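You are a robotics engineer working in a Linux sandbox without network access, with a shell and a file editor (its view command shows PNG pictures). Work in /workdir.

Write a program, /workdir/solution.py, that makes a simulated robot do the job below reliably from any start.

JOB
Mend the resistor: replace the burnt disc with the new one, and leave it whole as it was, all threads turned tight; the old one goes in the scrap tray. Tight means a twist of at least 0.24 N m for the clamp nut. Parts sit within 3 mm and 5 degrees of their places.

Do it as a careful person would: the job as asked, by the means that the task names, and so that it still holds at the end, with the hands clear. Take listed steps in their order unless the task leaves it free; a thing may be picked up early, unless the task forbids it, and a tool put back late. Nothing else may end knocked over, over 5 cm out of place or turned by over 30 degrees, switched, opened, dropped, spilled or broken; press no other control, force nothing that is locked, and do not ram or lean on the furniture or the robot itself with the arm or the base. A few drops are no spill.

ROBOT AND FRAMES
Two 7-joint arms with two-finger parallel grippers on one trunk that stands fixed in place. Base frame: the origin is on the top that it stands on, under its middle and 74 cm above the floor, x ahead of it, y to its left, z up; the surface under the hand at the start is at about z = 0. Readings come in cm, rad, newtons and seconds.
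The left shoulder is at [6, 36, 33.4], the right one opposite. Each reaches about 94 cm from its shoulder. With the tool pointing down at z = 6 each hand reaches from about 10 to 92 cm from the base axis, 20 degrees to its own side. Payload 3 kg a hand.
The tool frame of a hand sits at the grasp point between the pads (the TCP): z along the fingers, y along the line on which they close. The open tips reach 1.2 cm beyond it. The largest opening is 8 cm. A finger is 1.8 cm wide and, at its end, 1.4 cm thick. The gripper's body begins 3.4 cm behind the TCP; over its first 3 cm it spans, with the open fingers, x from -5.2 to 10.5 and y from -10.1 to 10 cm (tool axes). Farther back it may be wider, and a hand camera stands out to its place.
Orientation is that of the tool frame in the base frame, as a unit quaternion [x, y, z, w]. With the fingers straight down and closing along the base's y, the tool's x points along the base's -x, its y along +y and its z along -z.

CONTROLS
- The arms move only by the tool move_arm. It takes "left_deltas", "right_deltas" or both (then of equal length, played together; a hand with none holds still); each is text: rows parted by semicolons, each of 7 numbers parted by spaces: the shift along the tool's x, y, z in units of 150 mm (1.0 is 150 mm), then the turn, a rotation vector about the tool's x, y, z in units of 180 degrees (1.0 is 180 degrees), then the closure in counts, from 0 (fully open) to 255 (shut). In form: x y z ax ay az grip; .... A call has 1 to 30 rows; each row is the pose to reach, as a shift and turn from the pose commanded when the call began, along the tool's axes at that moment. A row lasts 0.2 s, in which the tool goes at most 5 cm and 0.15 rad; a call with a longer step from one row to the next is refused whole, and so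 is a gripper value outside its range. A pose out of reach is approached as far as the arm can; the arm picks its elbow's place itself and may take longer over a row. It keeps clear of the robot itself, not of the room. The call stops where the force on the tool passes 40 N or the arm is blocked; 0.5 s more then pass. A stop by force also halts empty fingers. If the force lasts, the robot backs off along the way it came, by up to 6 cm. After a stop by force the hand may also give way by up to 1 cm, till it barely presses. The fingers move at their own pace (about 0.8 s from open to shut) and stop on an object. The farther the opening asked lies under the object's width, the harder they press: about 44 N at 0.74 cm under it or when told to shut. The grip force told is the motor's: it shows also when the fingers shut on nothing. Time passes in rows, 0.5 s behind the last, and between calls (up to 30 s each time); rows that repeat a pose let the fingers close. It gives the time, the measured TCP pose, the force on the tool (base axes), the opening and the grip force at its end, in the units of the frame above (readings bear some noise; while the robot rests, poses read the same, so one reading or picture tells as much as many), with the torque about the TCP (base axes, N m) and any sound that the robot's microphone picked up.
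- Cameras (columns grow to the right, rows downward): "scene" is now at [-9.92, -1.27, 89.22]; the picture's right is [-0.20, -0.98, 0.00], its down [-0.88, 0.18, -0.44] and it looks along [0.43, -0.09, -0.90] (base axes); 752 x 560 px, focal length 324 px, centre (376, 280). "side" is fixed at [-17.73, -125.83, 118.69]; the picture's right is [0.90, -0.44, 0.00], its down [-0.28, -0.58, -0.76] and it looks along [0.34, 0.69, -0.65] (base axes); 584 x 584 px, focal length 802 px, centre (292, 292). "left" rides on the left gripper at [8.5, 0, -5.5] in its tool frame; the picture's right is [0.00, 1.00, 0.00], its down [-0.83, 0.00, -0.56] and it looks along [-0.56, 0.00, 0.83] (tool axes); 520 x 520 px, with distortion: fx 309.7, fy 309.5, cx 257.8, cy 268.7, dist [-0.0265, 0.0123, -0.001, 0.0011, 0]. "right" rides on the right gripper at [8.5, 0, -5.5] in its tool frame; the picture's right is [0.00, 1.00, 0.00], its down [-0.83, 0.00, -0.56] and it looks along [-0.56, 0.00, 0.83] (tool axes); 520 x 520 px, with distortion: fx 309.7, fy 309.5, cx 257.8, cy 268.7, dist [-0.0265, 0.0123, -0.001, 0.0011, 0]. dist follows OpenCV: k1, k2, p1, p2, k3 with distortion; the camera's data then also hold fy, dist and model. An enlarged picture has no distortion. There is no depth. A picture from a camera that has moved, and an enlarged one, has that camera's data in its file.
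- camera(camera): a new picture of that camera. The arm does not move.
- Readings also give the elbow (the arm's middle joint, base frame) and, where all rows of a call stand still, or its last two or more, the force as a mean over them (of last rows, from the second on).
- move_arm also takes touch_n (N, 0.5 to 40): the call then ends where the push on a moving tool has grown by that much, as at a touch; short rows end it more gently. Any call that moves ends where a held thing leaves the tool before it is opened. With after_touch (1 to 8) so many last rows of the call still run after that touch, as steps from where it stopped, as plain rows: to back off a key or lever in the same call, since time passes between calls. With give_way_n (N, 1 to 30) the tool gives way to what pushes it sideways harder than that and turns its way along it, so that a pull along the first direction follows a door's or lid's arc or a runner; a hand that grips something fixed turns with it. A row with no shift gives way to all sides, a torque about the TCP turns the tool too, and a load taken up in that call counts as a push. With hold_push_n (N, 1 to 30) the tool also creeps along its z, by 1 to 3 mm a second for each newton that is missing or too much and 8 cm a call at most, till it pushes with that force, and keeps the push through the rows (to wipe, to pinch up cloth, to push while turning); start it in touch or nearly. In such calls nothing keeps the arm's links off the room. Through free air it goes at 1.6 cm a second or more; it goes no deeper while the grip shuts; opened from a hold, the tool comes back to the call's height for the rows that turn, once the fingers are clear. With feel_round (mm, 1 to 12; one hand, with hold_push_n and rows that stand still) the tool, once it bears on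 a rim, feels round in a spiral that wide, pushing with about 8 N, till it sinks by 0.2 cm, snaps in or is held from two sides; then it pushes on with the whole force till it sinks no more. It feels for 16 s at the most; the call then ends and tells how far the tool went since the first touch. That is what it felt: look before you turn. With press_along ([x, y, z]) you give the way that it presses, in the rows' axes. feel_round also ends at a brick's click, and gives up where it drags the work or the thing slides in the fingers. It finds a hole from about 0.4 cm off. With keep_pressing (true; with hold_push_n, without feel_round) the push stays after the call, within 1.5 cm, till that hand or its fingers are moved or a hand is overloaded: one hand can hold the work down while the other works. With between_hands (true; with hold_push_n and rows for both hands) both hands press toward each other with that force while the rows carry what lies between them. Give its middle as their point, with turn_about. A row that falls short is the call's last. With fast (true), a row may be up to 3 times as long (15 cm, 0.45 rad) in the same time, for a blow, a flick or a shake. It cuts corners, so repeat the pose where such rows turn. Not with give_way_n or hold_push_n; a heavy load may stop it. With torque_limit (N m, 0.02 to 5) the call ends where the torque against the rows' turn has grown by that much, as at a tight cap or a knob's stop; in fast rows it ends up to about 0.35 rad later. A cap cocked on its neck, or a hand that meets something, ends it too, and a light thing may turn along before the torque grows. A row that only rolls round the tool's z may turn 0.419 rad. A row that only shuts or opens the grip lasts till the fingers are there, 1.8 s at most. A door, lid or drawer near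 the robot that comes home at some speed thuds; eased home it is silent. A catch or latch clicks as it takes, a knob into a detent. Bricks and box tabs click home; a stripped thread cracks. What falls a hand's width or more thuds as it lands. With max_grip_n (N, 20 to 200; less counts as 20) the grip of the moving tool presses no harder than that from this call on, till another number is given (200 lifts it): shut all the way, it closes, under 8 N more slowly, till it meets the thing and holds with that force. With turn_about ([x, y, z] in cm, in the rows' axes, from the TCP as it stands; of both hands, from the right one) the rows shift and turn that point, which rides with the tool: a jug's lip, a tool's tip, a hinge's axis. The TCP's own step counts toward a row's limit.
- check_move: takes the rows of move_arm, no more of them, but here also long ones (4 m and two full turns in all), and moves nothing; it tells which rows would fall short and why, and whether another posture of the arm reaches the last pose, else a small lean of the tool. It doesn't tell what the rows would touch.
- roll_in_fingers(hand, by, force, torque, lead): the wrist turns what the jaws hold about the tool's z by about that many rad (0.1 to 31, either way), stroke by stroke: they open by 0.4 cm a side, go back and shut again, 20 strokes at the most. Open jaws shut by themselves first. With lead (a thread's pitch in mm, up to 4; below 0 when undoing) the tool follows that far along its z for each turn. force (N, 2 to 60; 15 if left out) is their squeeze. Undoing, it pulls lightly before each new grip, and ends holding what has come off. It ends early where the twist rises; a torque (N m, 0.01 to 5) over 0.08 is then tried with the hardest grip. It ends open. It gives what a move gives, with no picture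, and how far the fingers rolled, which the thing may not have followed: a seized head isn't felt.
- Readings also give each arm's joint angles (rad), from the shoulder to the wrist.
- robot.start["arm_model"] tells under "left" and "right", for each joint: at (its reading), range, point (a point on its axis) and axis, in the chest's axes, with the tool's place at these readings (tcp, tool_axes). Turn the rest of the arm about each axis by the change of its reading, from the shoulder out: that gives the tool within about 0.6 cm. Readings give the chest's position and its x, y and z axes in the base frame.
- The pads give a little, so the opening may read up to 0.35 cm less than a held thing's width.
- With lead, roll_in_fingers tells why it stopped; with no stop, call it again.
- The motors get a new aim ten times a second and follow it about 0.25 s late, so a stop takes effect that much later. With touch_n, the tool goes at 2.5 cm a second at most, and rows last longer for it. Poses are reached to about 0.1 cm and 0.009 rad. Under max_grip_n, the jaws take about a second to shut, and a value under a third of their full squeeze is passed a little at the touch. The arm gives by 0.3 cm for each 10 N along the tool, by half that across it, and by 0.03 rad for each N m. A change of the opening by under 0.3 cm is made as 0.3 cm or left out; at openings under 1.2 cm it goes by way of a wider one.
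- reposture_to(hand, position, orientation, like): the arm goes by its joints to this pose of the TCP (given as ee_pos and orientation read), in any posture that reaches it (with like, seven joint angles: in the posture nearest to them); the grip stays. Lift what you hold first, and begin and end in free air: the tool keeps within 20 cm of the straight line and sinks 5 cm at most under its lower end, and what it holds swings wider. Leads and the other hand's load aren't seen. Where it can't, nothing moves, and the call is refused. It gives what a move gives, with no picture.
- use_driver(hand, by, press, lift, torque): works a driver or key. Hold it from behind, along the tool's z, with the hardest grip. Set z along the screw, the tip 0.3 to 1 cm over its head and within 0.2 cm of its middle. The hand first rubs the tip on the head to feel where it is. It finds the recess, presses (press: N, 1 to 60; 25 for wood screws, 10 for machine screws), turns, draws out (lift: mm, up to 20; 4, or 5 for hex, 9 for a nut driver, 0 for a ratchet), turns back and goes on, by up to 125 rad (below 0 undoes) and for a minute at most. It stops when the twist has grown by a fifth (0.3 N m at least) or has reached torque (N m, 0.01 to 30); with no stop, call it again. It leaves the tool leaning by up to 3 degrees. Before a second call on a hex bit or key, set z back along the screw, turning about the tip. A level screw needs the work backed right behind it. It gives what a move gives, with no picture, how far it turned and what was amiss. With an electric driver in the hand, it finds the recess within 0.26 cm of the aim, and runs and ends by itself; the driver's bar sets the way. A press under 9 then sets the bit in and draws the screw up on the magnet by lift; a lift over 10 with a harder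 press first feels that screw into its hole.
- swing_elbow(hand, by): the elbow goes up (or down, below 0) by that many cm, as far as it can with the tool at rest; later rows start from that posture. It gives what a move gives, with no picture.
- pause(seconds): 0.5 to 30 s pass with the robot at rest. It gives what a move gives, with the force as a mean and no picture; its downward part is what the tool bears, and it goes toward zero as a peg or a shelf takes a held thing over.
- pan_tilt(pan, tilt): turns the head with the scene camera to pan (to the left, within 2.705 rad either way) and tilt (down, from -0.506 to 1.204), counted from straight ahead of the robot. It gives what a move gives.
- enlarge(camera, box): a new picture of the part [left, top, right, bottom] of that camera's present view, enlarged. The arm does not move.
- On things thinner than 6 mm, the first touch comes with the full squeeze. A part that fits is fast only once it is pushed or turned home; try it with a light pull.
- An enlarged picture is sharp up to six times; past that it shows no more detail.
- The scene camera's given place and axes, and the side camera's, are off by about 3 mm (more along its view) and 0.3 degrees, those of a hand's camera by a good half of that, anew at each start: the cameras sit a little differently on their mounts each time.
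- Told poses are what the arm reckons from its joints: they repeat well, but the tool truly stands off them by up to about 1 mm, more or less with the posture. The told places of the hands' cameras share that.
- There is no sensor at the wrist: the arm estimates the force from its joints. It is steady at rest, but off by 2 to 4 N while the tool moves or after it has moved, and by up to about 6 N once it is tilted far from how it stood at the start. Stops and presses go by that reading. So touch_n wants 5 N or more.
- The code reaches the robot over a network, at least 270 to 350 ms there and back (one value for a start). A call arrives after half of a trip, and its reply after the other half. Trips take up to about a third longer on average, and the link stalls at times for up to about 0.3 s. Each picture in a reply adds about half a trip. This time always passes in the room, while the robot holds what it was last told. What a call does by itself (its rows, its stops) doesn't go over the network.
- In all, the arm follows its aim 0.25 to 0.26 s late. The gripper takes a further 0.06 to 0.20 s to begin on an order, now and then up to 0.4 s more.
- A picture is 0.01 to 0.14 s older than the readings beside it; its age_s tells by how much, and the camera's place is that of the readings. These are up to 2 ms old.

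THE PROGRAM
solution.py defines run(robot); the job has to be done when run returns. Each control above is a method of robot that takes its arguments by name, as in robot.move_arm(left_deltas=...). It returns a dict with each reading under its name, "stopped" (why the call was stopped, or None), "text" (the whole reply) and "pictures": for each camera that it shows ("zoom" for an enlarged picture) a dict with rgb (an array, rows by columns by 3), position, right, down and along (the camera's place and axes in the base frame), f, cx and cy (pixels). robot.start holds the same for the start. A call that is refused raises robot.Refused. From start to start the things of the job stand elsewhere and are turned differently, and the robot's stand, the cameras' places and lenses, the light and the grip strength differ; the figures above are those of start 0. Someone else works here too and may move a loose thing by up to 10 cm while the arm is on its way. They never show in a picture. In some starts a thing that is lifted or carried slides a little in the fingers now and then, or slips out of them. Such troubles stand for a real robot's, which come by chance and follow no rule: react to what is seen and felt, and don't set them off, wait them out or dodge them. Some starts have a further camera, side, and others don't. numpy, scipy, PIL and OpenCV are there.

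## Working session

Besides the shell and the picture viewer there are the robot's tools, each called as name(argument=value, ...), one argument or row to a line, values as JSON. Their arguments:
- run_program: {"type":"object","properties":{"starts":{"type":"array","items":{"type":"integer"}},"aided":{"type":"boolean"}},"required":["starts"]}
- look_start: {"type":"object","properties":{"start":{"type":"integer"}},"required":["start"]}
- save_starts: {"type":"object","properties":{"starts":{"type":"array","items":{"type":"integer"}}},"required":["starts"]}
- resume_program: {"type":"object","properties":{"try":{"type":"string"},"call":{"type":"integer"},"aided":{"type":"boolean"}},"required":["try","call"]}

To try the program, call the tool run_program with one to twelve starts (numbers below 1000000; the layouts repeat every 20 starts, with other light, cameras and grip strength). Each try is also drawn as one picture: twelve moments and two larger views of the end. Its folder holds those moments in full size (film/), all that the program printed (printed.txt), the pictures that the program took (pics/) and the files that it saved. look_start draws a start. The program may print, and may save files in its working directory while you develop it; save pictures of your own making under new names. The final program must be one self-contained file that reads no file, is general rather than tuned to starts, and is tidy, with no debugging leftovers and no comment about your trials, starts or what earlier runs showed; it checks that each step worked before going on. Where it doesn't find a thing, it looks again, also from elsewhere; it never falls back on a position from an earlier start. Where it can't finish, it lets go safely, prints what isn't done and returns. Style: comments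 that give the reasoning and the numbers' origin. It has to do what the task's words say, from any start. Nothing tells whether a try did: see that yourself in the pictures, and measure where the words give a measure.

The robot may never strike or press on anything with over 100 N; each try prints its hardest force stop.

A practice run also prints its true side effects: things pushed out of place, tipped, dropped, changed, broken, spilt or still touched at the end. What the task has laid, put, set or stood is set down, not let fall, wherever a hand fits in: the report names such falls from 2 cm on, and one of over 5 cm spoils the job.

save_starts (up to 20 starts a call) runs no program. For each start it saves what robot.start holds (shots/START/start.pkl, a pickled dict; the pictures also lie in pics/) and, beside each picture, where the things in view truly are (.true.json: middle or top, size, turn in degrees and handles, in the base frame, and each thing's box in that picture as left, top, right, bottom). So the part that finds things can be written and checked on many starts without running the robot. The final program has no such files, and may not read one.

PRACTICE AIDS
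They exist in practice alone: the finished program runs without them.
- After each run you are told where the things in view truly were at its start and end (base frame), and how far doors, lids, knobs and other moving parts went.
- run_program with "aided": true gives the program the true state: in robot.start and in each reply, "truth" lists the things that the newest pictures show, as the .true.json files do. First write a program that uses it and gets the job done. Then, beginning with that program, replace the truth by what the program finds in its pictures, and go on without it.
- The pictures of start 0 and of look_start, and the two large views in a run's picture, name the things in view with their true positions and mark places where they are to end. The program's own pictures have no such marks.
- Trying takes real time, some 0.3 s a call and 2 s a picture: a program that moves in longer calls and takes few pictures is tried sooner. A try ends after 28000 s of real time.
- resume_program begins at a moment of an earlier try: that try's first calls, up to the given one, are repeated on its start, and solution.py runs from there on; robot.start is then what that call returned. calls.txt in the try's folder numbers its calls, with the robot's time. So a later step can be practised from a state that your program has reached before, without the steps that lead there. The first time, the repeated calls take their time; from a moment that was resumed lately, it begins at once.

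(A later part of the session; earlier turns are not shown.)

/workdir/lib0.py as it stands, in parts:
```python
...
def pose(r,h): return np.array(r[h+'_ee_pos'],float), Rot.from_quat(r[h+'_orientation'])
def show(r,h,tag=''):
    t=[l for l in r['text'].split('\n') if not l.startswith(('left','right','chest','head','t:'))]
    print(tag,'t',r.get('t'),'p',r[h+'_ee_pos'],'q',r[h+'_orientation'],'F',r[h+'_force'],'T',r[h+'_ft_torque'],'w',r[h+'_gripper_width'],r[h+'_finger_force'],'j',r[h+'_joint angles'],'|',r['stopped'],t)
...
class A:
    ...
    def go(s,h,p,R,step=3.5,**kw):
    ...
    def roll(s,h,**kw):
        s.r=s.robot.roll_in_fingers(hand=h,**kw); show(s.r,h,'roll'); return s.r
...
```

View /workdir/runs/003_start0/film.png

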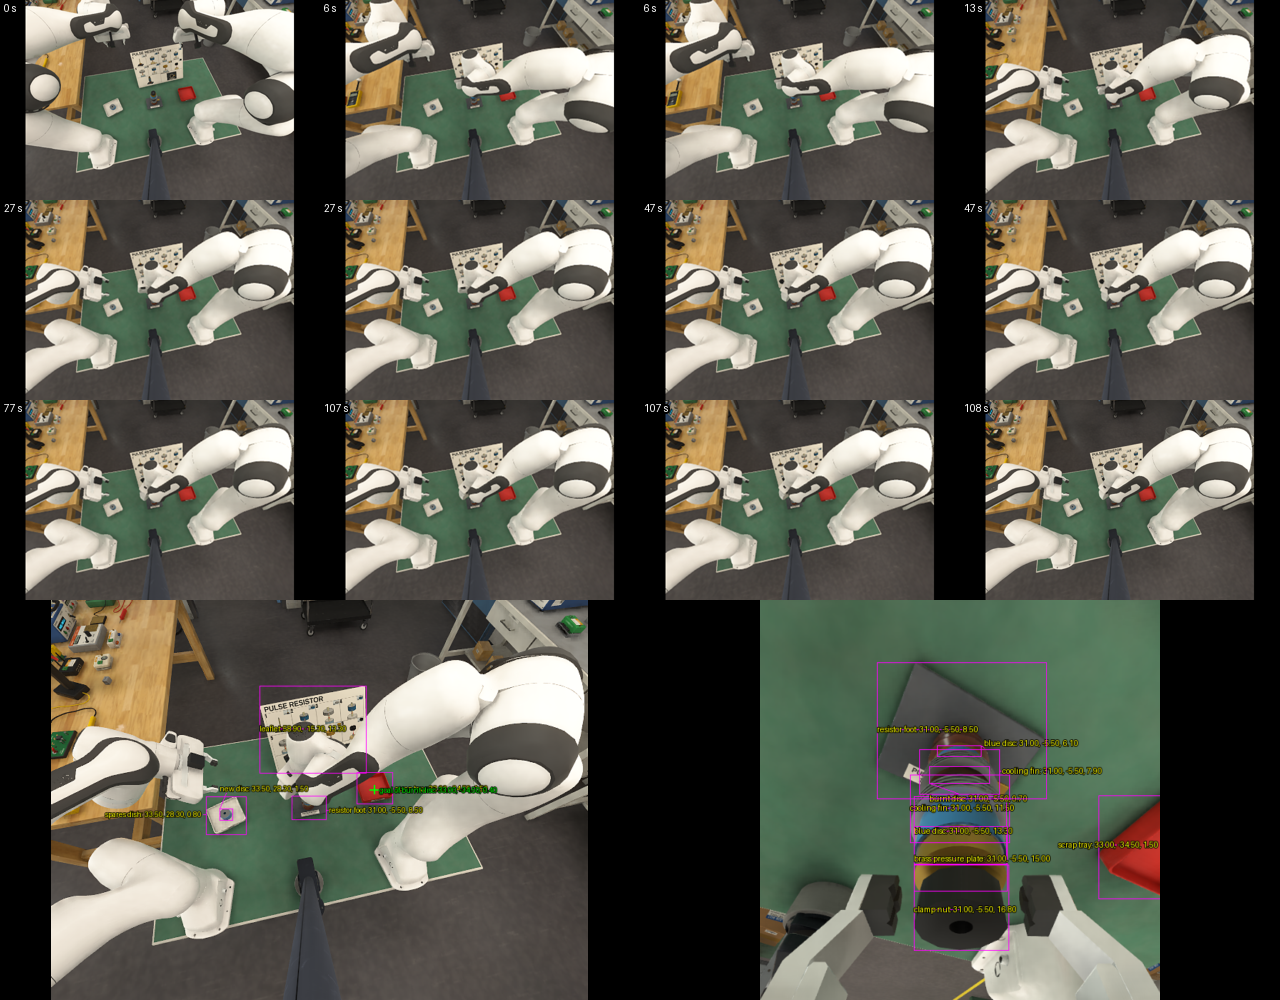

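View /workdir/runs/003_start0/pics/006_left.png

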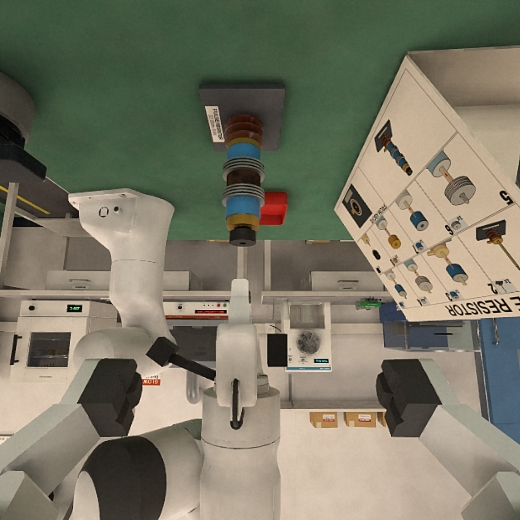

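View /workdir/runs/003_start0/pics/012_right.png

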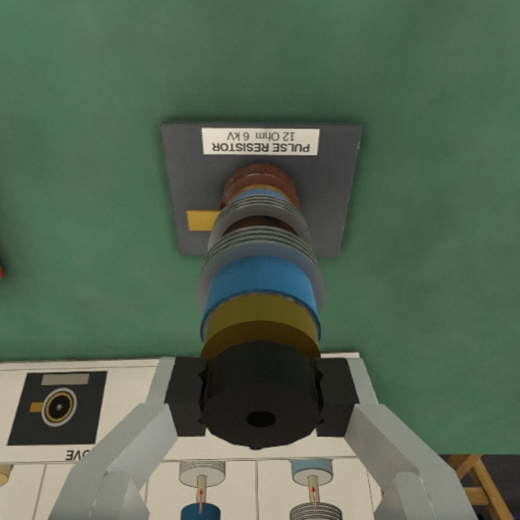

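```bash
cd /workdir; cat > kin.py <<'EOF'
import numpy as np, pickle
from scipy.spatial.transform import Rotation as Rot
from scipy.optimize import least_squares
d=pickle.load(open('/workdir/shots/0/start.pkl','rb'))
M=d['arm_model']; CH=np.array([0,0,33.4])
def rotm(a,t):
    K=np.array([[0,-a[2],a[1]],[a[2],0,-a[0]],[-a[1],a[0],0]]); return np.eye(3)+np.sin(t)*K+(1-np.cos(t))*K@K
def fk(h,q,pts=False):
    m=M[h]; R=np.eye(3); t=np.zeros(3); P=[];AX=[]
    for i in range(7):
        a=np.array(m['axis'][i]); a/=np.linalg.norm(a); p=np.array(m['point'][i])
        P.append(R@p+t+CH); AX.append(R@a)
        r=rotm(a,q[i]-m['at'][i]); t=t+R@(p-r@p); R=R@r
    T=R@np.array(m['tcp'])+t+CH; Rt=R@np.array(m['tool_axes']).T
    return (T,Rt,np.array(P),np.array(AX)) if pts else (T,Rt)
def ik(h,p,R,q0,w=0.0,iters=200):
    rg=np.array(M[h]['range']); mid=rg.mean(1); half=(rg[:,1]-rg[:,0])/2
    q=np.array(q0,float)
    for it in range(iters):
        T,Rt,P,AX=fk(h,q,True)
        e=np.r_[(p-T)/30,Rot.from_matrix(R@Rt.T).as_rotvec()]
        J=np.vstack([np.cross(AX,T-P).T/30,AX.T])
        Ji=J.T@np.linalg.inv(J@J.T+1e-3*np.eye(6))
        m=np.minimum(q-rg[:,0],rg[:,1]-q)
        g=-np.sign(q-mid)*np.exp(-m/0.25)*0.3-0.02*np.array([0,0,q[2],0,0,0,0])
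        dq=Ji@e+(np.eye(7)-Ji@J)@g*(it<iters-20)
        dq*=min(1,0.2/np.abs(dq).max()) if np.abs(dq).max()>0 else 1
        q=np.clip(q+dq,rg[:,0],rg[:,1])
    T,Rt,P,AX=fk(h,q,True)
    err=np.linalg.norm(p-T)+30*np.linalg.norm(Rot.from_matrix(R@Rt.T).as_rotvec())
    return q,err,np.minimum(q-rg[:,0],rg[:,1]-q),P
def down(yaw,pitch=0): return (Rot.from_euler('z',yaw,degrees=True)*Rot.from_quat([0,1,0,0])*Rot.from_euler('y',pitch,degrees=True)).as_matrix()
if __name__=='__main__':
    np.set_printoptions(precision=2,suppress=True,linewidth=150)
    print(down(0,50)[:,2],down(0,50)[:,0])
    for h in ['right']:
      for xy in [(31,-10.5),(26,-5.5),(21,4.5),(31,4.5)]:
        for yaw in range(-180,180,20):
            out=[]
            for z in (10,22):
                q0=np.array(M[h]['at']); 
                # walk there
                for s in np.linspace(0.1,1,10):
                    q0,e,m,P=ik(h,np.array([45,-30,40])*(1-s)+s*np.array([*xy,z]),down(yaw*s,50*s),q0,iters=15 if s<1 else 80)
                out.append('%.1f m%.2f j%d %s'%(e,m.min(),m.argmin()+1,q0))
            print(h,xy,yaw,*out)
EOF
python3 kin.py
```

```text
[-0.77  0.   -0.64] [-0.64  0.    0.77]
right (31, -10.5) -180 0.0 m0.00 j5 [-0.59 -1.01  2.08  2.56  2.86 -0.1   2.  ] 0.0 m0.17 j5 [-0.33 -0.73  1.65  2.61  2.69 -0.32  1.83]
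right (31, -10.5) -160 0.0 m0.00 j5 [-0.38 -1.12  2.02  2.75  2.86  0.27  1.9 ] 0.0 m0.24 j4 [-0.09 -0.78  1.44  2.8   2.62 -0.    1.66]
right (31, -10.5) -140 14.9 m0.00 j5 [ 0.27 -0.02  0.55  2.91  2.86  0.63 -0.03] 0.0 m0.11 j4 [ 0.11 -0.7   1.1   2.93  2.58  0.25  1.25]
right (31, -10.5) -120 0.0 m0.13 j5 [ 0.5  -0.01  0.24  2.9   2.74  0.63  0.13] 0.0 m0.10 j4 [ 0.75 -0.48  0.14  2.94  2.4   0.26  0.66]
right (31, -10.5) -100 0.0 m0.16 j4 [0.46 0.01 0.18 2.88 2.2  0.7  0.27] 0.0 m0.04 j4 [ 0.67 -0.51  0.06  3.    1.76  0.53  0.9 ]
right (31, -10.5) -80 0.0 m0.22 j4 [0.39 0.05 0.16 2.82 1.71 0.8  0.35] 0.0 m0.11 j4 [ 0.3  -0.44  0.24  2.92  1.4   0.92  0.84]
right (31, -10.5) -60 0.0 m0.31 j4 [0.36 0.12 0.13 2.72 1.29 0.9  0.39] 0.0 m0.25 j4 [ 0.25 -0.29  0.2   2.78  1.09  1.12  0.73]
right (31, -10.5) -40 0.0 m0.43 j4 [0.35 0.19 0.13 2.6  0.94 1.02 0.39] 0.0 m0.41 j4 [ 0.28 -0.15  0.16  2.63  0.84  1.27  0.62]
right (31, -10.5) -20 0.0 m0.56 j4 [0.37 0.27 0.14 2.48 0.65 1.14 0.36] 0.0 m0.56 j4 [ 0.33 -0.04  0.15  2.48  0.62  1.41  0.5 ]
right (31, -10.5) 0 0.0 m0.68 j4 [0.41 0.33 0.17 2.36 0.41 1.25 0.3 ] 0.0 m0.69 j4 [0.4  0.06 0.17 2.35 0.41 1.53 0.37]
right (31, -10.5) 20 0.0 m0.76 j4 [0.47 0.38 0.19 2.28 0.19 1.34 0.21] 0.0 m0.78 j4 [0.47 0.12 0.19 2.25 0.22 1.61 0.23]
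right (31, -10.5) 40 0.0 m0.80 j4 [ 0.55  0.4   0.21  2.23 -0.02  1.39  0.1 ] 0.0 m0.83 j4 [0.55 0.15 0.22 2.21 0.03 1.65 0.07]
right (31, -10.5) 60 0.0 m0.80 j4 [ 0.63  0.4   0.24  2.24 -0.21  1.39 -0.02] 0.0 m0.82 j4 [ 0.64  0.15  0.24  2.22 -0.15  1.65 -0.1 ]
right (31, -10.5) 80 0.0 m0.74 j4 [ 0.7   0.37  0.26  2.3  -0.42  1.35 -0.13] 0.0 m0.75 j4 [ 0.71  0.1   0.27  2.29 -0.33  1.59 -0.26]
right (31, -10.5) 100 0.0 m0.64 j4 [ 0.75  0.32  0.29  2.4  -0.63  1.27 -0.23] 0.0 m0.64 j4 [ 0.77  0.02  0.29  2.4  -0.51  1.48 -0.43]
right (31, -10.5) 120 0.0 m0.52 j4 [ 0.78  0.25  0.31  2.52 -0.86  1.16 -0.31] 0.0 m0.49 j4 [ 0.83 -0.09  0.3   2.55 -0.68  1.33 -0.58]
right (31, -10.5) 140 0.0 m0.38 j4 [ 0.79  0.17  0.32  2.65 -1.14  1.03 -0.36] 0.0 m0.33 j4 [ 0.88 -0.22  0.27  2.71 -0.88  1.14 -0.71]
right (31, -10.5) 160 0.0 m0.27 j4 [ 0.77  0.09  0.31  2.77 -1.48  0.89 -0.37] 0.0 m0.18 j4 [ 0.93 -0.36  0.18  2.86 -1.13  0.91 -0.83]
right (26, -5.5) -180 0.0 m0.00 j5 [-0.55 -0.97  2.14  2.42  2.86 -0.29  2.06] 50.9 m0.00 j2 [ 0.25 -1.73  1.81  2.92  1.51  0.95  2.08]
right (26, -5.5) -160 0.0 m0.01 j5 [-0.32 -1.06  2.05  2.63  2.85  0.06  1.95] 0.0 m0.21 j5 [-0.06 -0.74  1.58  2.68  2.65 -0.18  1.77]
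right (26, -5.5) -140 25.6 m0.00 j5 [-0.27 -0.03  1.34  2.91  2.86  0.64 -0.09] 0.0 m0.19 j4 [ 0.14 -0.77  1.35  2.85  2.59  0.14  1.53]
right (26, -5.5) -120 6.5 m0.00 j5 [0.63 0.   0.35 2.88 2.86 0.61 0.03] 0.0 m0.12 j4 [ 0.46 -0.56  0.78  2.92  2.55  0.29  0.94]
right (26, -5.5) -100 0.0 m0.17 j4 [0.63 0.01 0.26 2.87 2.5  0.65 0.2 ] 0.0 m0.09 j4 [ 1.02 -0.47  0.02  2.95  2.11  0.33  0.77]
right (26, -5.5) -80 0.0 m0.20 j4 [0.57 0.04 0.23 2.84 1.97 0.73 0.31] 0.0 m0.08 j4 [ 0.61 -0.47  0.23  2.96  1.6   0.75  0.9 ]
right (26, -5.5) -60 0.0 m0.27 j4 [0.52 0.1  0.2  2.76 1.51 0.83 0.38] 0.0 m0.19 j4 [ 0.41 -0.36  0.28  2.84  1.27  1.02  0.79]
right (26, -5.5) -40 0.0 m0.38 j4 [0.5  0.17 0.18 2.65 1.12 0.95 0.4 ] 0.0 m0.34 j4 [ 0.41 -0.21  0.23  2.69  0.98  1.19  0.68]
right (26, -5.5) -20 0.0 m0.51 j4 [0.5  0.24 0.19 2.53 0.8  1.07 0.4 ] 0.0 m0.50 j4 [ 0.45 -0.08  0.2   2.54  0.74  1.34  0.57]
right (26, -5.5) 0 0.0 m0.64 j4 [0.53 0.31 0.21 2.4  0.53 1.19 0.35] 0.0 m0.65 j4 [0.5  0.03 0.21 2.39 0.52 1.47 0.45]
right (26, -5.5) 20 0.0 m0.74 j4 [0.58 0.37 0.23 2.29 0.29 1.3  0.28] 0.0 m0.76 j4 [0.57 0.11 0.23 2.27 0.32 1.57 0.32]
right (26, -5.5) 40 0.0 m0.81 j4 [0.65 0.41 0.25 2.22 0.08 1.37 0.18] 0.0 m0.84 j4 [0.65 0.16 0.26 2.2  0.13 1.64 0.17]
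right (26, -5.5) 60 0.0 m0.84 j4 [ 0.73  0.43  0.28  2.2  -0.12  1.41  0.07] 0.0 m0.86 j4 [ 0.73  0.18  0.28  2.18 -0.06  1.67  0.01]
right (26, -5.5) 80 0.0 m0.81 j4 [ 0.8   0.41  0.3   2.23 -0.32  1.4  -0.06] 0.0 m0.82 j4 [ 0.81  0.15  0.31  2.21 -0.24  1.64 -0.16]
right (26, -5.5) 100 0.0 m0.73 j4 [ 0.86  0.37  0.32  2.31 -0.53  1.34 -0.17] 0.0 m0.73 j4 [ 0.88  0.09  0.34  2.3  -0.42  1.56 -0.33]
right (26, -5.5) 120 0.0 m0.61 j4 [ 0.9   0.31  0.35  2.42 -0.74  1.25 -0.27] 0.0 m0.60 j4 [ 0.93 -0.    0.36  2.44 -0.59  1.43 -0.49]
right (26, -5.5) 140 0.0 m0.48 j4 [ 0.92  0.23  0.37  2.55 -0.99  1.12 -0.34] 0.0 m0.44 j4 [ 0.98 -0.13  0.35  2.59 -0.77  1.25 -0.65]
right (26, -5.5) 160 0.0 m0.35 j4 [ 0.91  0.15  0.38  2.69 -1.29  0.98 -0.38] 0.0 m0.28 j4 [ 1.03 -0.27  0.3   2.76 -0.98  1.03 -0.78]
right (21, 4.5) -180 0.0 m0.00 j5 [-0.68 -0.99  2.26  2.07  2.86 -0.55  2.04] 58.1 m0.00 j2 [ 0.2  -1.73  1.73  2.69  1.44  1.    2.08]
right (21, 4.5) -160 0.0 m0.07 j5 [-0.44 -1.01  2.13  2.3   2.8  -0.21  1.96] 0.0 m0.18 j6 [-0.29 -0.71  1.86  2.34  2.67 -0.39  1.81]
right (21, 4.5) -140 0.0 m0.08 j5 [-0.24 -1.1   2.02  2.51  2.78  0.18  1.85] 0.0 m0.29 j5 [-0.05 -0.74  1.66  2.55  2.57 -0.05  1.69]
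right (21, 4.5) -120 18.7 m0.00 j5 [ 1.18  0.13  0.06  2.69  2.86  0.56 -0.12] 0.0 m0.34 j4 [ 0.09 -0.7   1.44  2.7   2.51  0.28  1.4 ]
right (21, 4.5) -100 0.0 m0.02 j5 [ 1.23  0.14 -0.04  2.67  2.84  0.55  0.13] 0.0 m0.32 j4 [ 0.59 -0.29  0.73  2.72  2.45  0.31  0.76]
right (21, 4.5) -80 0.0 m0.38 j4 [0.77 0.16 0.35 2.66 2.29 0.59 0.28] 0.0 m0.27 j4 [ 0.87 -0.26  0.33  2.77  1.93  0.51  0.85]
right (21, 4.5) -60 0.0 m0.41 j4 [0.72 0.19 0.32 2.63 1.77 0.7  0.42] 0.0 m0.31 j4 [ 0.71 -0.22  0.33  2.72  1.51  0.79  0.86]
right (21, 4.5) -40 0.0 m0.49 j4 [0.69 0.24 0.28 2.54 1.33 0.83 0.49] 0.0 m0.43 j4 [ 0.64 -0.11  0.3   2.6   1.17  1.02  0.79]
right (21, 4.5) -20 0.0 m0.62 j4 [0.67 0.32 0.27 2.42 0.95 0.98 0.51] 0.0 m0.59 j4 [0.64 0.01 0.28 2.44 0.89 1.21 0.7 ]
right (21, 4.5) 0 0.0 m0.76 j4 [0.68 0.4  0.28 2.27 0.64 1.14 0.49] 0.0 m0.76 j4 [0.66 0.13 0.28 2.28 0.65 1.38 0.61]
right (21, 4.5) 20 0.0 m0.90 j4 [0.72 0.48 0.29 2.13 0.39 1.29 0.43] 0.0 m0.92 j4 [0.71 0.24 0.29 2.12 0.43 1.53 0.49]
right (21, 4.5) 40 0.0 m1.02 j4 [0.8  0.54 0.3  2.02 0.17 1.42 0.33] 0.0 m1.04 j4 [0.78 0.32 0.31 2.   0.23 1.66 0.34]
right (21, 4.5) 60 0.0 m1.09 j4 [ 0.88  0.58  0.31  1.95 -0.04  1.5   0.19] 0.0 m1.11 j4 [0.87 0.36 0.33 1.92 0.02 1.74 0.17]
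right (21, 4.5) 80 0.0 m1.09 j4 [ 0.96  0.58  0.32  1.94 -0.24  1.53  0.04] 0.0 m1.12 j4 [ 0.95  0.36  0.34  1.92 -0.17  1.75 -0.02]
right (21, 4.5) 100 0.0 m1.04 j4 [ 1.03  0.55  0.34  2.   -0.44  1.5  -0.11] 0.0 m1.05 j4 [ 1.02  0.32  0.37  1.99 -0.37  1.71 -0.21]
right (21, 4.5) 120 0.0 m0.93 j4 [ 1.08  0.49  0.36  2.11 -0.64  1.42 -0.24] 0.0 m0.92 j4 [ 1.06  0.25  0.39  2.11 -0.55  1.59 -0.39]
right (21, 4.5) 140 0.0 m0.78 j4 [ 1.1   0.42  0.38  2.25 -0.87  1.29 -0.35] 0.0 m0.76 j4 [ 1.09  0.14  0.41  2.27 -0.72  1.43 -0.56]
right (21, 4.5) 160 0.0 m0.63 j4 [ 1.1   0.33  0.39  2.4  -1.12  1.14 -0.42] 0.0 m0.59 j4 [ 1.09  0.01  0.42  2.45 -0.91  1.21 -0.7 ]
right (31, 4.5) -180 0.0 m0.07 j5 [-0.88 -1.01  2.23  2.05  2.79 -0.41  1.97] 0.0 m0.01 j6 [-0.78 -0.74  2.05  2.09  2.71 -0.57  1.81]
right (31, 4.5) -160 49.2 m0.00 j5 [ 0.83  0.19  0.33  2.7   2.86  0.76 -0.33] 0.0 m0.29 j5 [-0.53 -0.71  1.86  2.32  2.58 -0.23  1.73]
right (31, 4.5) -140 22.6 m0.00 j5 [ 1.8   0.3  -0.7   2.52  2.86  0.45  0.03] 0.0 m0.37 j5 [-0.35 -0.73  1.65  2.51  2.49  0.14  1.56]
right (31, 4.5) -120 0.5 m0.00 j5 [ 2.18  0.46 -1.02  2.55  2.86  0.55  0.63] 0.0 m0.42 j5 [-0.25 -0.5   1.43  2.6   2.44  0.37  1.13]
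right (31, 4.5) -100 0.0 m0.36 j5 [0.8  0.23 0.17 2.53 2.51 0.52 0.25] 0.0 m0.43 j4 [ 0.69 -0.12  0.36  2.6   2.15  0.35  0.76]
right (31, 4.5) -80 0.0 m0.52 j4 [0.59 0.25 0.31 2.52 1.96 0.6  0.42] 0.0 m0.42 j4 [ 0.63 -0.11  0.29  2.62  1.66  0.63  0.88]
right (31, 4.5) -60 0.0 m0.58 j4 [0.56 0.3  0.27 2.46 1.48 0.75 0.53] 0.0 m0.50 j4 [ 0.55 -0.04  0.26  2.53  1.29  0.88  0.86]
right (31, 4.5) -40 0.0 m0.69 j4 [0.53 0.36 0.25 2.35 1.08 0.92 0.57] 0.0 m0.65 j4 [0.52 0.07 0.24 2.38 0.99 1.11 0.79]
right (31, 4.5) -20 0.0 m0.84 j4 [0.53 0.45 0.24 2.2  0.76 1.1  0.56] 0.0 m0.83 j4 [0.52 0.19 0.23 2.21 0.74 1.31 0.7 ]
right (31, 4.5) 0 0.0 m1.00 j4 [0.57 0.54 0.24 2.03 0.5  1.28 0.5 ] 0.0 m1.01 j4 [0.56 0.3  0.24 2.03 0.52 1.5  0.59]
right (31, 4.5) 20 0.0 m1.11 j2 [0.64 0.61 0.24 1.89 0.27 1.44 0.4 ] 0.0 m1.17 j4 [0.62 0.4  0.25 1.87 0.31 1.66 0.44]
right (31, 4.5) 40 0.0 m1.06 j2 [0.72 0.67 0.24 1.78 0.07 1.56 0.25] 0.0 m1.26 j2 [0.71 0.47 0.26 1.76 0.11 1.77 0.27]
right (31, 4.5) 60 0.0 m1.04 j2 [ 0.81  0.68  0.25  1.74 -0.13  1.61  0.08] 0.0 m1.24 j2 [ 0.79  0.49  0.27  1.72 -0.09  1.83  0.06]
right (31, 4.5) 80 0.0 m1.06 j2 [ 0.88  0.66  0.26  1.78 -0.34  1.59 -0.09] 0.0 m1.26 j2 [ 0.87  0.46  0.28  1.76 -0.3   1.8  -0.15]
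right (31, 4.5) 100 0.0 m1.12 j2 [ 0.94  0.61  0.27  1.89 -0.54  1.51 -0.24] 0.0 m1.16 j4 [ 0.92  0.4   0.3   1.88 -0.49  1.7  -0.34]
right (31, 4.5) 120 0.0 m1.00 j4 [ 0.97  0.53  0.29  2.04 -0.76  1.39 -0.36] 0.0 m0.99 j4 [ 0.95  0.3   0.33  2.04 -0.67  1.55 -0.52]
right (31, 4.5) 140 0.0 m0.84 j4 [ 0.97  0.45  0.31  2.2  -0.99  1.23 -0.46] 0.0 m0.81 j4 [ 0.96  0.18  0.34  2.23 -0.86  1.34 -0.67]
right (31, 4.5) 160 0.0 m0.68 j4 [ 0.96  0.36  0.3   2.36 -1.28  1.05 -0.51] 0.0 m0.63 j4 [ 0.94  0.05  0.34  2.41 -1.06  1.09 -0.79]
```

```bash
cd /workdir; cat lib0.py > solution.py; cat >> solution.py <<'EOF'
def nut(r):
    for t in r['truth']:
        if 'nut' in t['name'] or 'foot' in t['name']: print('    ',t['name'],t.get('centre'),t.get('yaw'),t.get('tilt'))
def run(robot):
    a=A(robot)
    for i in range(5):
        r=a.roll('right',by=-15.0,force=30,lead=-1.5,torque=1.0)
        nut(robot.camera(camera='right'))
        if r['right_finger_force']>3: break
    p,R=pose(a.r,'right')
    a.grip['right']=255
    a.go('right',p+[0,0,4],R)
    nut(robot.camera(camera='right'))
    robot.enlarge(camera='right',box=[160,220,360,420])
    robot.enlarge(camera='left',box=[180,170,300,290])
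EOF
```

```text
(no output)
```

resume_program(
  try="003_start0",
  call=9,
  aided=true,
)

```text
start 0: the program ran to its end; ended at 203 s after 10 calls; force stops 0; side effects: pulse nut is still touched; picture: runs/004_start0/film.png
truly, at the start (base frame, cm): blue disc middle [31.0, -5.5, 6.1], turned -90.0 degrees; cooling fin middle [31.0, -5.5, 7.9], turned -90.0 degrees; new disc middle [33.5, 28.3, 1.5], turned 18.0 degrees; cooling fin middle [31.0, -5.5, 11.5], turned -90.0 degrees; blue disc middle [31.0, -5.5, 13.3], turned -90.0 degrees; brass pressure plate middle [31.0, -5.5, 15.0], turned -90.0 degrees; clamp nut middle [31.0, -5.5, 16.5], turned -90.0 degrees; burnt disc middle [31.0, -5.5, 9.7], turned -90.0 degrees; pulse scrap top [33.0, -34.5, 0.4], turned -90.0 degrees; leaflet middle [58.9, -15.3, 13.3], turned -86.0 degrees; scrap tray middle [33.0, -34.5, 1.5], turned -90.0 degrees
truly, at the end (base frame, cm): blue disc middle [31.0, -5.5, 6.1], turned -90.0 degrees; cooling fin middle [31.0, -5.5, 7.9], turned -90.0 degrees; new disc middle [33.5, 28.3, 1.5], turned 18.0 degrees; cooling fin middle [31.0, -5.5, 11.5], turned -90.0 degrees; blue disc middle [31.0, -5.5, 13.3], turned -90.0 degrees; brass pressure plate middle [31.0, -5.5, 15.0], turned -90.0 degrees; clamp nut middle [31.0, -5.5, 21.9], turned -30.0 degrees; burnt disc middle [31.0, -5.5, 9.7], turned -90.0 degrees; pulse scrap top [33.0, -34.5, 0.4], turned -90.0 degrees; resistor foot middle [31.0, -5.5, 8.5], turned -90.0 degrees; spares dish middle [33.5, 28.3, 0.8], turned -72.0 degrees; leaflet middle [58.9, -15.3, 13.3], turned -86.0 degrees; scrap tray middle [33.0, -34.5, 1.5], turned -90.0 degrees
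roll t 84.2 p [30.97, -5.5, 17.33] q [0.94, -0.341, 0.002, -0.004] F [-1.0, 1.5, -0.8] T [-0.09, -0.26, 0.05] w 5.12 0.0 j [0.632, -0.173, 0.269, 2.742, 0.084, 0.56, -1.62] | None ['fingers rolled: -14.992', 'strokes: 6']
     clamp nut [31.0, -5.5, 16.8] 49.0 0
     resistor foot [31.0, -5.5, 8.5] -90.0 0
roll t 151.3 p [31.01, -5.5, 17.58] q [0.863, 0.504, -0.003, -0.006] F [-0.1, 0.4, -0.2] T [0.3, -0.14, 0.13] w 5.14 0.1 j [0.867, -0.171, 0.014, 2.735, 0.031, 0.578, -3.344] | None ['fingers rolled: -14.312', 'strokes: 6']
     clamp nut [31.0, -5.5, 17.1] 150.0 0
     resistor foot [31.0, -5.5, 8.5] -90.0 0
roll t 199.2 p [30.99, -5.45, 18.3] q [0.863, 0.506, 0.0, -0.001] F [0.2, 0.6, -0.8] T [-0.03, 0.06, -0.01] w 3.34 28.8 j [0.86, -0.19, 0.026, 2.73, 0.014, 0.6, -3.328] | it has come off its thread and is still held ['fingers rolled: -9.425', 'strokes: 4', 'stopped: it has come off its thread and is still held']
     clamp nut [31.0, -5.5, 17.8] -30.0 1
     resistor foot [31.0, -5.5, 8.5] -90.0 0
go t 201.0 p [31.01, -5.44, 22.34] q [0.863, 0.506, 0.0, -0.001] F [0.8, 1.1, 0.1] T [0.1, 0.02, 0.16] w 3.32 42.9 j [0.86, -0.291, 0.024, 2.7, 0.014, 0.733, -3.328] | None []
     clamp nut [31.0, -5.5, 21.9] -30.0 1
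     resistor foot [31.0, -5.5, 8.5] -90.0 0
```

```bash
cd /workdir; ls runs; cat runs/004*/printed.txt; ls runs/004*/pics/*.png
```

```text
002_start0
003_start0
004_start0
roll t 84.2 p [30.97, -5.5, 17.33] q [0.94, -0.341, 0.002, -0.004] F [-1.0, 1.5, -0.8] T [-0.09, -0.26, 0.05] w 5.12 0.0 j [0.632, -0.173, 0.269, 2.742, 0.084, 0.56, -1.62] | None ['fingers rolled: -14.992', 'strokes: 6']
     clamp nut [31.0, -5.5, 16.8] 49.0 0
     resistor foot [31.0, -5.5, 8.5] -90.0 0
roll t 151.3 p [31.01, -5.5, 17.58] q [0.863, 0.504, -0.003, -0.006] F [-0.1, 0.4, -0.2] T [0.3, -0.14, 0.13] w 5.14 0.1 j [0.867, -0.171, 0.014, 2.735, 0.031, 0.578, -3.344] | None ['fingers rolled: -14.312', 'strokes: 6']
     clamp nut [31.0, -5.5, 17.1] 150.0 0
     resistor foot [31.0, -5.5, 8.5] -90.0 0
roll t 199.2 p [30.99, -5.45, 18.3] q [0.863, 0.506, 0.0, -0.001] F [0.2, 0.6, -0.8] T [-0.03, 0.06, -0.01] w 3.34 28.8 j [0.86, -0.19, 0.026, 2.73, 0.014, 0.6, -3.328] | it has come off its thread and is still held ['fingers rolled: -9.425', 'strokes: 4', 'stopped: it has come off its thread and is still held']
     clamp nut [31.0, -5.5, 17.8] -30.0 1
     resistor foot [31.0, -5.5, 8.5] -90.0 0
go t 201.0 p [31.01, -5.44, 22.34] q [0.863, 0.506, 0.0, -0.001] F [0.8, 1.1, 0.1] T [0.1, 0.02, 0.16] w 3.32 42.9 j [0.86, -0.291, 0.024, 2.7, 0.014, 0.733, -3.328] | None []
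     clamp nut [31.0, -5.5, 21.9] -30.0 1
     resistor foot [31.0, -5.5, 8.5] -90.0 0
runs/004_start0/pics/015_right.png
runs/004_start0/pics/018_right.png
runs/004_start0/pics/021_right.png
runs/004_start0/pics/023_right.png
runs/004_start0/pics/024_zoom.png
runs/004_start0/pics/025_zoom.png
```

View /workdir/runs/004_start0/pics/024_zoom.png

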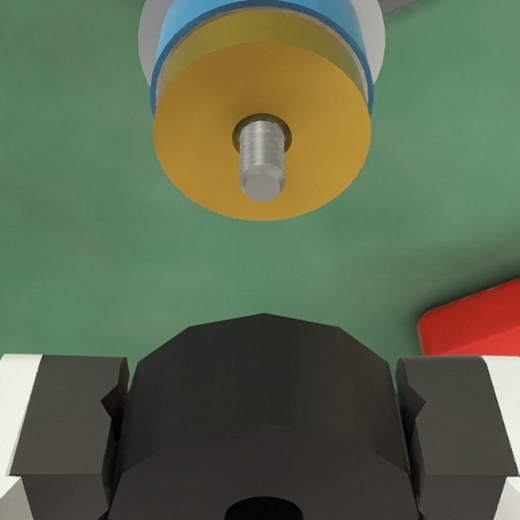

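View /workdir/runs/004_start0/pics/025_zoom.png

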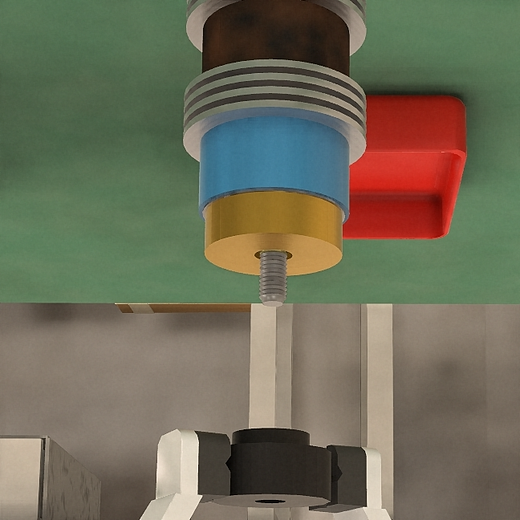

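View /workdir/runs/004_start0/pics/023_right.png

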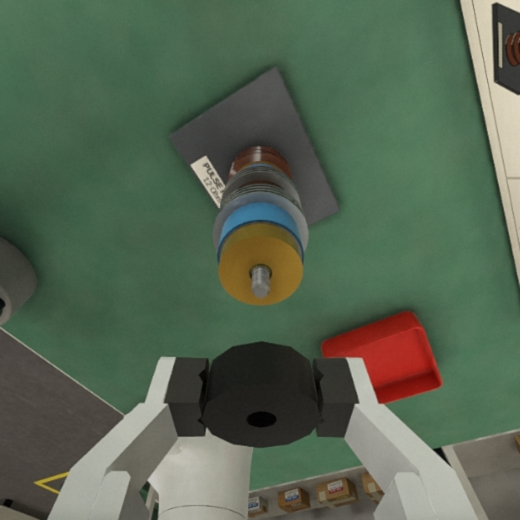

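```bash
cd /workdir; cat >> lib0.py <<'EOF'
def tr(r,*names):
    for t in r['truth']:
        if any(n in t['name'] for n in names): print('    ',t['name'],t.get('centre'),t.get('yaw'),t.get('tilt'))
def cnt(w): return int(round(255*(1-w/8)))
def proj(pic,P):
    d=np.array(P)-pic['position']; z=d@pic['along']; return np.array([pic['cx']+pic['f']*(d@pic['right'])/z,pic['cy']+pic['f']*(d@pic['down'])/z]),z
def zoom(a,h,P,rad,tag):
    p,R=pose(a.r,h); M=R.as_matrix()
    cam=dict(position=p+M@[8.5,0,-5.5],right=M@[0,1,0],down=M@[-.827,0,-.562],along=M@[-.562,0,.827],f=309.7,cx=257.8,cy=268.7)
    uv,z=proj(cam,P); s=max(44,min(259,rad*309.7/z)); uv=np.clip(uv,s,520-s)
    r=a.robot.enlarge(camera=h,box=[int(uv[0]-s),int(uv[1]-s),int(uv[0]-s)+int(2*s),int(uv[1]-s)+int(2*s)])
    pickle.dump(dict(pic=r['pictures']['zoom'],truth=r.get('truth'),p=p,R=M,w=a.r[h+'_gripper_width']),open(tag+'.pkl','wb'))
    return r
def rows(a,h,rs,tag='rows',**kw):
    a.r=a.robot.move_arm(**{h+'_deltas':';'.join('%.5f %.5f %.5f %.5f %.5f %.5f %d'%(x/15,y/15,z/15,ax/np.pi,ay/np.pi,az/np.pi,g) for x,y,z,ax,ay,az,g in rs)},**kw)
    a.grip[h]=rs[-1][-1]; show(a.r,h,tag); return a.r
EOF
cat lib0.py > solution.py; cat >> solution.py <<'EOF'
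import time
def run(robot):
    a=A(robot); h='right'; S=np.array([31,-5.5,0.]); Z=np.array([0,0,1.])
    a.go('left',[35,45,40],down(0),step=4.5)
    a.go(h,S+33*Z,down(0),step=4.5)
    for k,y in enumerate([120,30,-60]):
        a.go(h,S+22*Z,down(y)); zoom(a,h,S+15*Z,5,'nut%d'%k)
    a.grip[h]=cnt(4.6)
    a.go(h,S+17.3*Z,down(-60),step=2); a.go(h,S+17.3*Z,down(-60))
    a.g(h,255)
    for k in range(6):
        r=rows(a,h,[(0,0,0,0,0,-0.012,255)]*3); 
    tr(robot.camera(camera='right'),'nut','foot')
    L=4.71
    for k in range(8):
        turn=[(0,0,0,0,0,-L*i/12,255) for i in range(1,13)]
        if k: turn=[(0,0,0,0,0,0,255)]+turn
        rows(a,h,turn,'turn')
        if k>=6:
            r=rows(a,h,[(0,0,-0.15*i,0,0,0,255) for i in range(1,5)],'pull',touch_n=7)
            tr(robot.camera(camera='right'),'nut','foot')
            if not r['stopped']: break
        o=cnt(4.2)
        rows(a,h,[(0,0,0,0,0,0,o)]+[(0,0,0,0,0,L*i/12,o) for i in range(1,13)]+[(0,0,-0.094 if k<6 else 0.1,0,0,L,o)],'back')
    p,R=pose(a.r,h)
    a.go(h,p+4*Z,R)
    zoom(a,h,pose(a.r,h)[0],3,'nut_held')
    tr(zoom(a,h,S+16*Z,3.5,'rod0'),'nut','foot')
EOF
```

```text
(no output)
```

run_program(
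  starts=[0],
  aided=true,
)

```text
start 0: the program ran to its end; ended at 100 s after 41 calls; force stops 0; side effects: none; picture: runs/005_start0/film.png
truly, at the start (base frame, cm): blue disc middle [31.0, -5.5, 6.1], turned -90.0 degrees; cooling fin middle [31.0, -5.5, 7.9], turned -90.0 degrees; new disc middle [33.5, 28.3, 1.5], turned 18.0 degrees; cooling fin middle [31.0, -5.5, 11.5], turned -90.0 degrees; blue disc middle [31.0, -5.5, 13.3], turned -90.0 degrees; brass pressure plate middle [31.0, -5.5, 15.0], turned -90.0 degrees; clamp nut middle [31.0, -5.5, 16.5], turned -90.0 degrees; burnt disc middle [31.0, -5.5, 9.7], turned -90.0 degrees; pulse scrap top [33.0, -34.5, 0.4], turned -90.0 degrees; leaflet middle [58.9, -15.3, 13.3], turned -86.0 degrees; scrap tray middle [33.0, -34.5, 1.5], turned -90.0 degrees
truly, at the end (base frame, cm): blue disc middle [31.0, -5.5, 6.1], turned -90.0 degrees; cooling fin middle [31.0, -5.5, 7.9], turned -90.0 degrees; new disc middle [33.5, 28.3, 1.5], turned 18.0 degrees; cooling fin middle [31.0, -5.5, 11.5], turned -90.0 degrees; blue disc middle [31.0, -5.5, 13.3], turned -90.0 degrees; brass pressure plate middle [31.0, -5.5, 15.0], turned -90.0 degrees; clamp nut middle [31.0, -5.5, 17.3], turned -91.0 degrees; burnt disc middle [31.0, -5.5, 9.7], turned -90.0 degrees; pulse scrap top [33.0, -34.5, 0.4], turned -90.0 degrees; resistor foot middle [31.0, -5.5, 8.5], turned -90.0 degrees; leaflet middle [58.9, -15.3, 13.3], turned -86.0 degrees; scrap tray middle [33.0, -34.5, 1.5], turned -90.0 degrees; spares dish middle [33.5, 28.3, 0.8], turned -72.0 degrees
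p [31.0, -5.51, 17.85] q [0.955, 0.296, 0.0, 0.0] F [-1.1, -1.2, 2.5] T [0.15, -0.15, 0.16] w 3.32 43.3 j [0.745, -0.18, 0.147, 2.733, 0.047, 0.586, -2.89] | None []
back t 78.5 p [31.01, -5.49, 17.84] q [0.471, 0.882, 0.001, 0.0] F [-1.1, 0.7, 1.5] T [0.14, -0.23, 0.1] w 4.2 0.2 j [0.147, -0.243, 0.785, 2.726, 0.302, 0.609, 1.648] | None []
turn t 82.1 p [31.01, -5.47, 17.92] q [0.955, 0.296, 0.0, 0.001] F [-0.5, 0.5, 3.0] T [-0.02, -0.01, 0.24] w 3.18 44.1 j [0.754, -0.182, 0.138, 2.731, 0.042, 0.59, -2.887] | None []
pull t 83.7 p [31.02, -5.48, 17.92] q [0.956, 0.293, 0.0, 0.001] F [0.3, 1.1, 0.0] T [-0.01, -0.03, 0.3] w 3.18 43.3 j [0.752, -0.182, 0.14, 2.731, 0.044, 0.59, -2.883] | stopped in row 4 (right hand): the force on the tool changed by as much as was asked; the commanded pose now lies on the row's line, as far along as the tool got ["stopped in row 4 (right hand): the force on the tool changed by as much as was asked; the commanded pose now lies on the row's line, as far along as the tool got"]
     clamp nut [31.0, -5.5, 17.2] -1.0 0
     resistor foot [31.0, -5.5, 8.5] -90.0 0
back t 88.2 p [30.99, -5.49, 17.82] q [0.471, 0.882, -0.002, 0.001] F [0.3, 1.3, -1.7] T [0.13, -0.08, 0.21] w 4.18 0.0 j [0.192, -0.23, 0.737, 2.724, 0.265, 0.609, 1.677] | None []
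turn t 91.9 p [31.02, -5.48, 17.92] q [0.956, 0.294, 0.0, 0.0] F [-0.8, 2.5, 2.4] T [-0.12, -0.08, 0.19] w 3.32 43.8 j [0.784, -0.18, 0.106, 2.733, 0.035, 0.588, -2.88] | None []
pull t 93.4 p [31.02, -5.48, 17.92] q [0.956, 0.292, 0.0, 0.0] F [0.1, 3.1, -0.5] T [-0.11, -0.08, 0.24] w 3.32 43.0 j [0.782, -0.18, 0.108, 2.733, 0.035, 0.588, -2.876] | stopped in row 3 (right hand): the force on the tool changed by as much as was asked; the commanded pose now lies on the row's line, as far along as the tool got ["stopped in row 3 (right hand): the force on the tool changed by as much as was asked; the commanded pose now lies on the row's line, as far along as the tool got"]
     clamp nut [31.0, -5.5, 17.3] -91.0 0
     resistor foot [31.0, -5.5, 8.5] -90.0 0
back t 97.9 p [31.0, -5.47, 17.78] q [0.472, 0.882, 0.003, 0.001] F [-0.7, 1.5, -0.5] T [0.11, -0.26, 0.18] w 4.2 0.1 j [0.229, -0.225, 0.698, 2.73, 0.257, 0.595, 1.682] | None []
go t 99.1 p [30.97, -5.5, 21.79] q [0.47, 0.883, 0.003, 0.001] F [-0.1, 1.3, -0.2] T [0.06, -0.2, 0.13] w 4.2 0.0 j [0.267, -0.347, 0.649, 2.7, 0.311, 0.74, 1.635] | None []
     clamp nut [31.0, -5.5, 17.3] -91.0 0
     resistor foot [31.0, -5.5, 8.5] -90.0 0
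```

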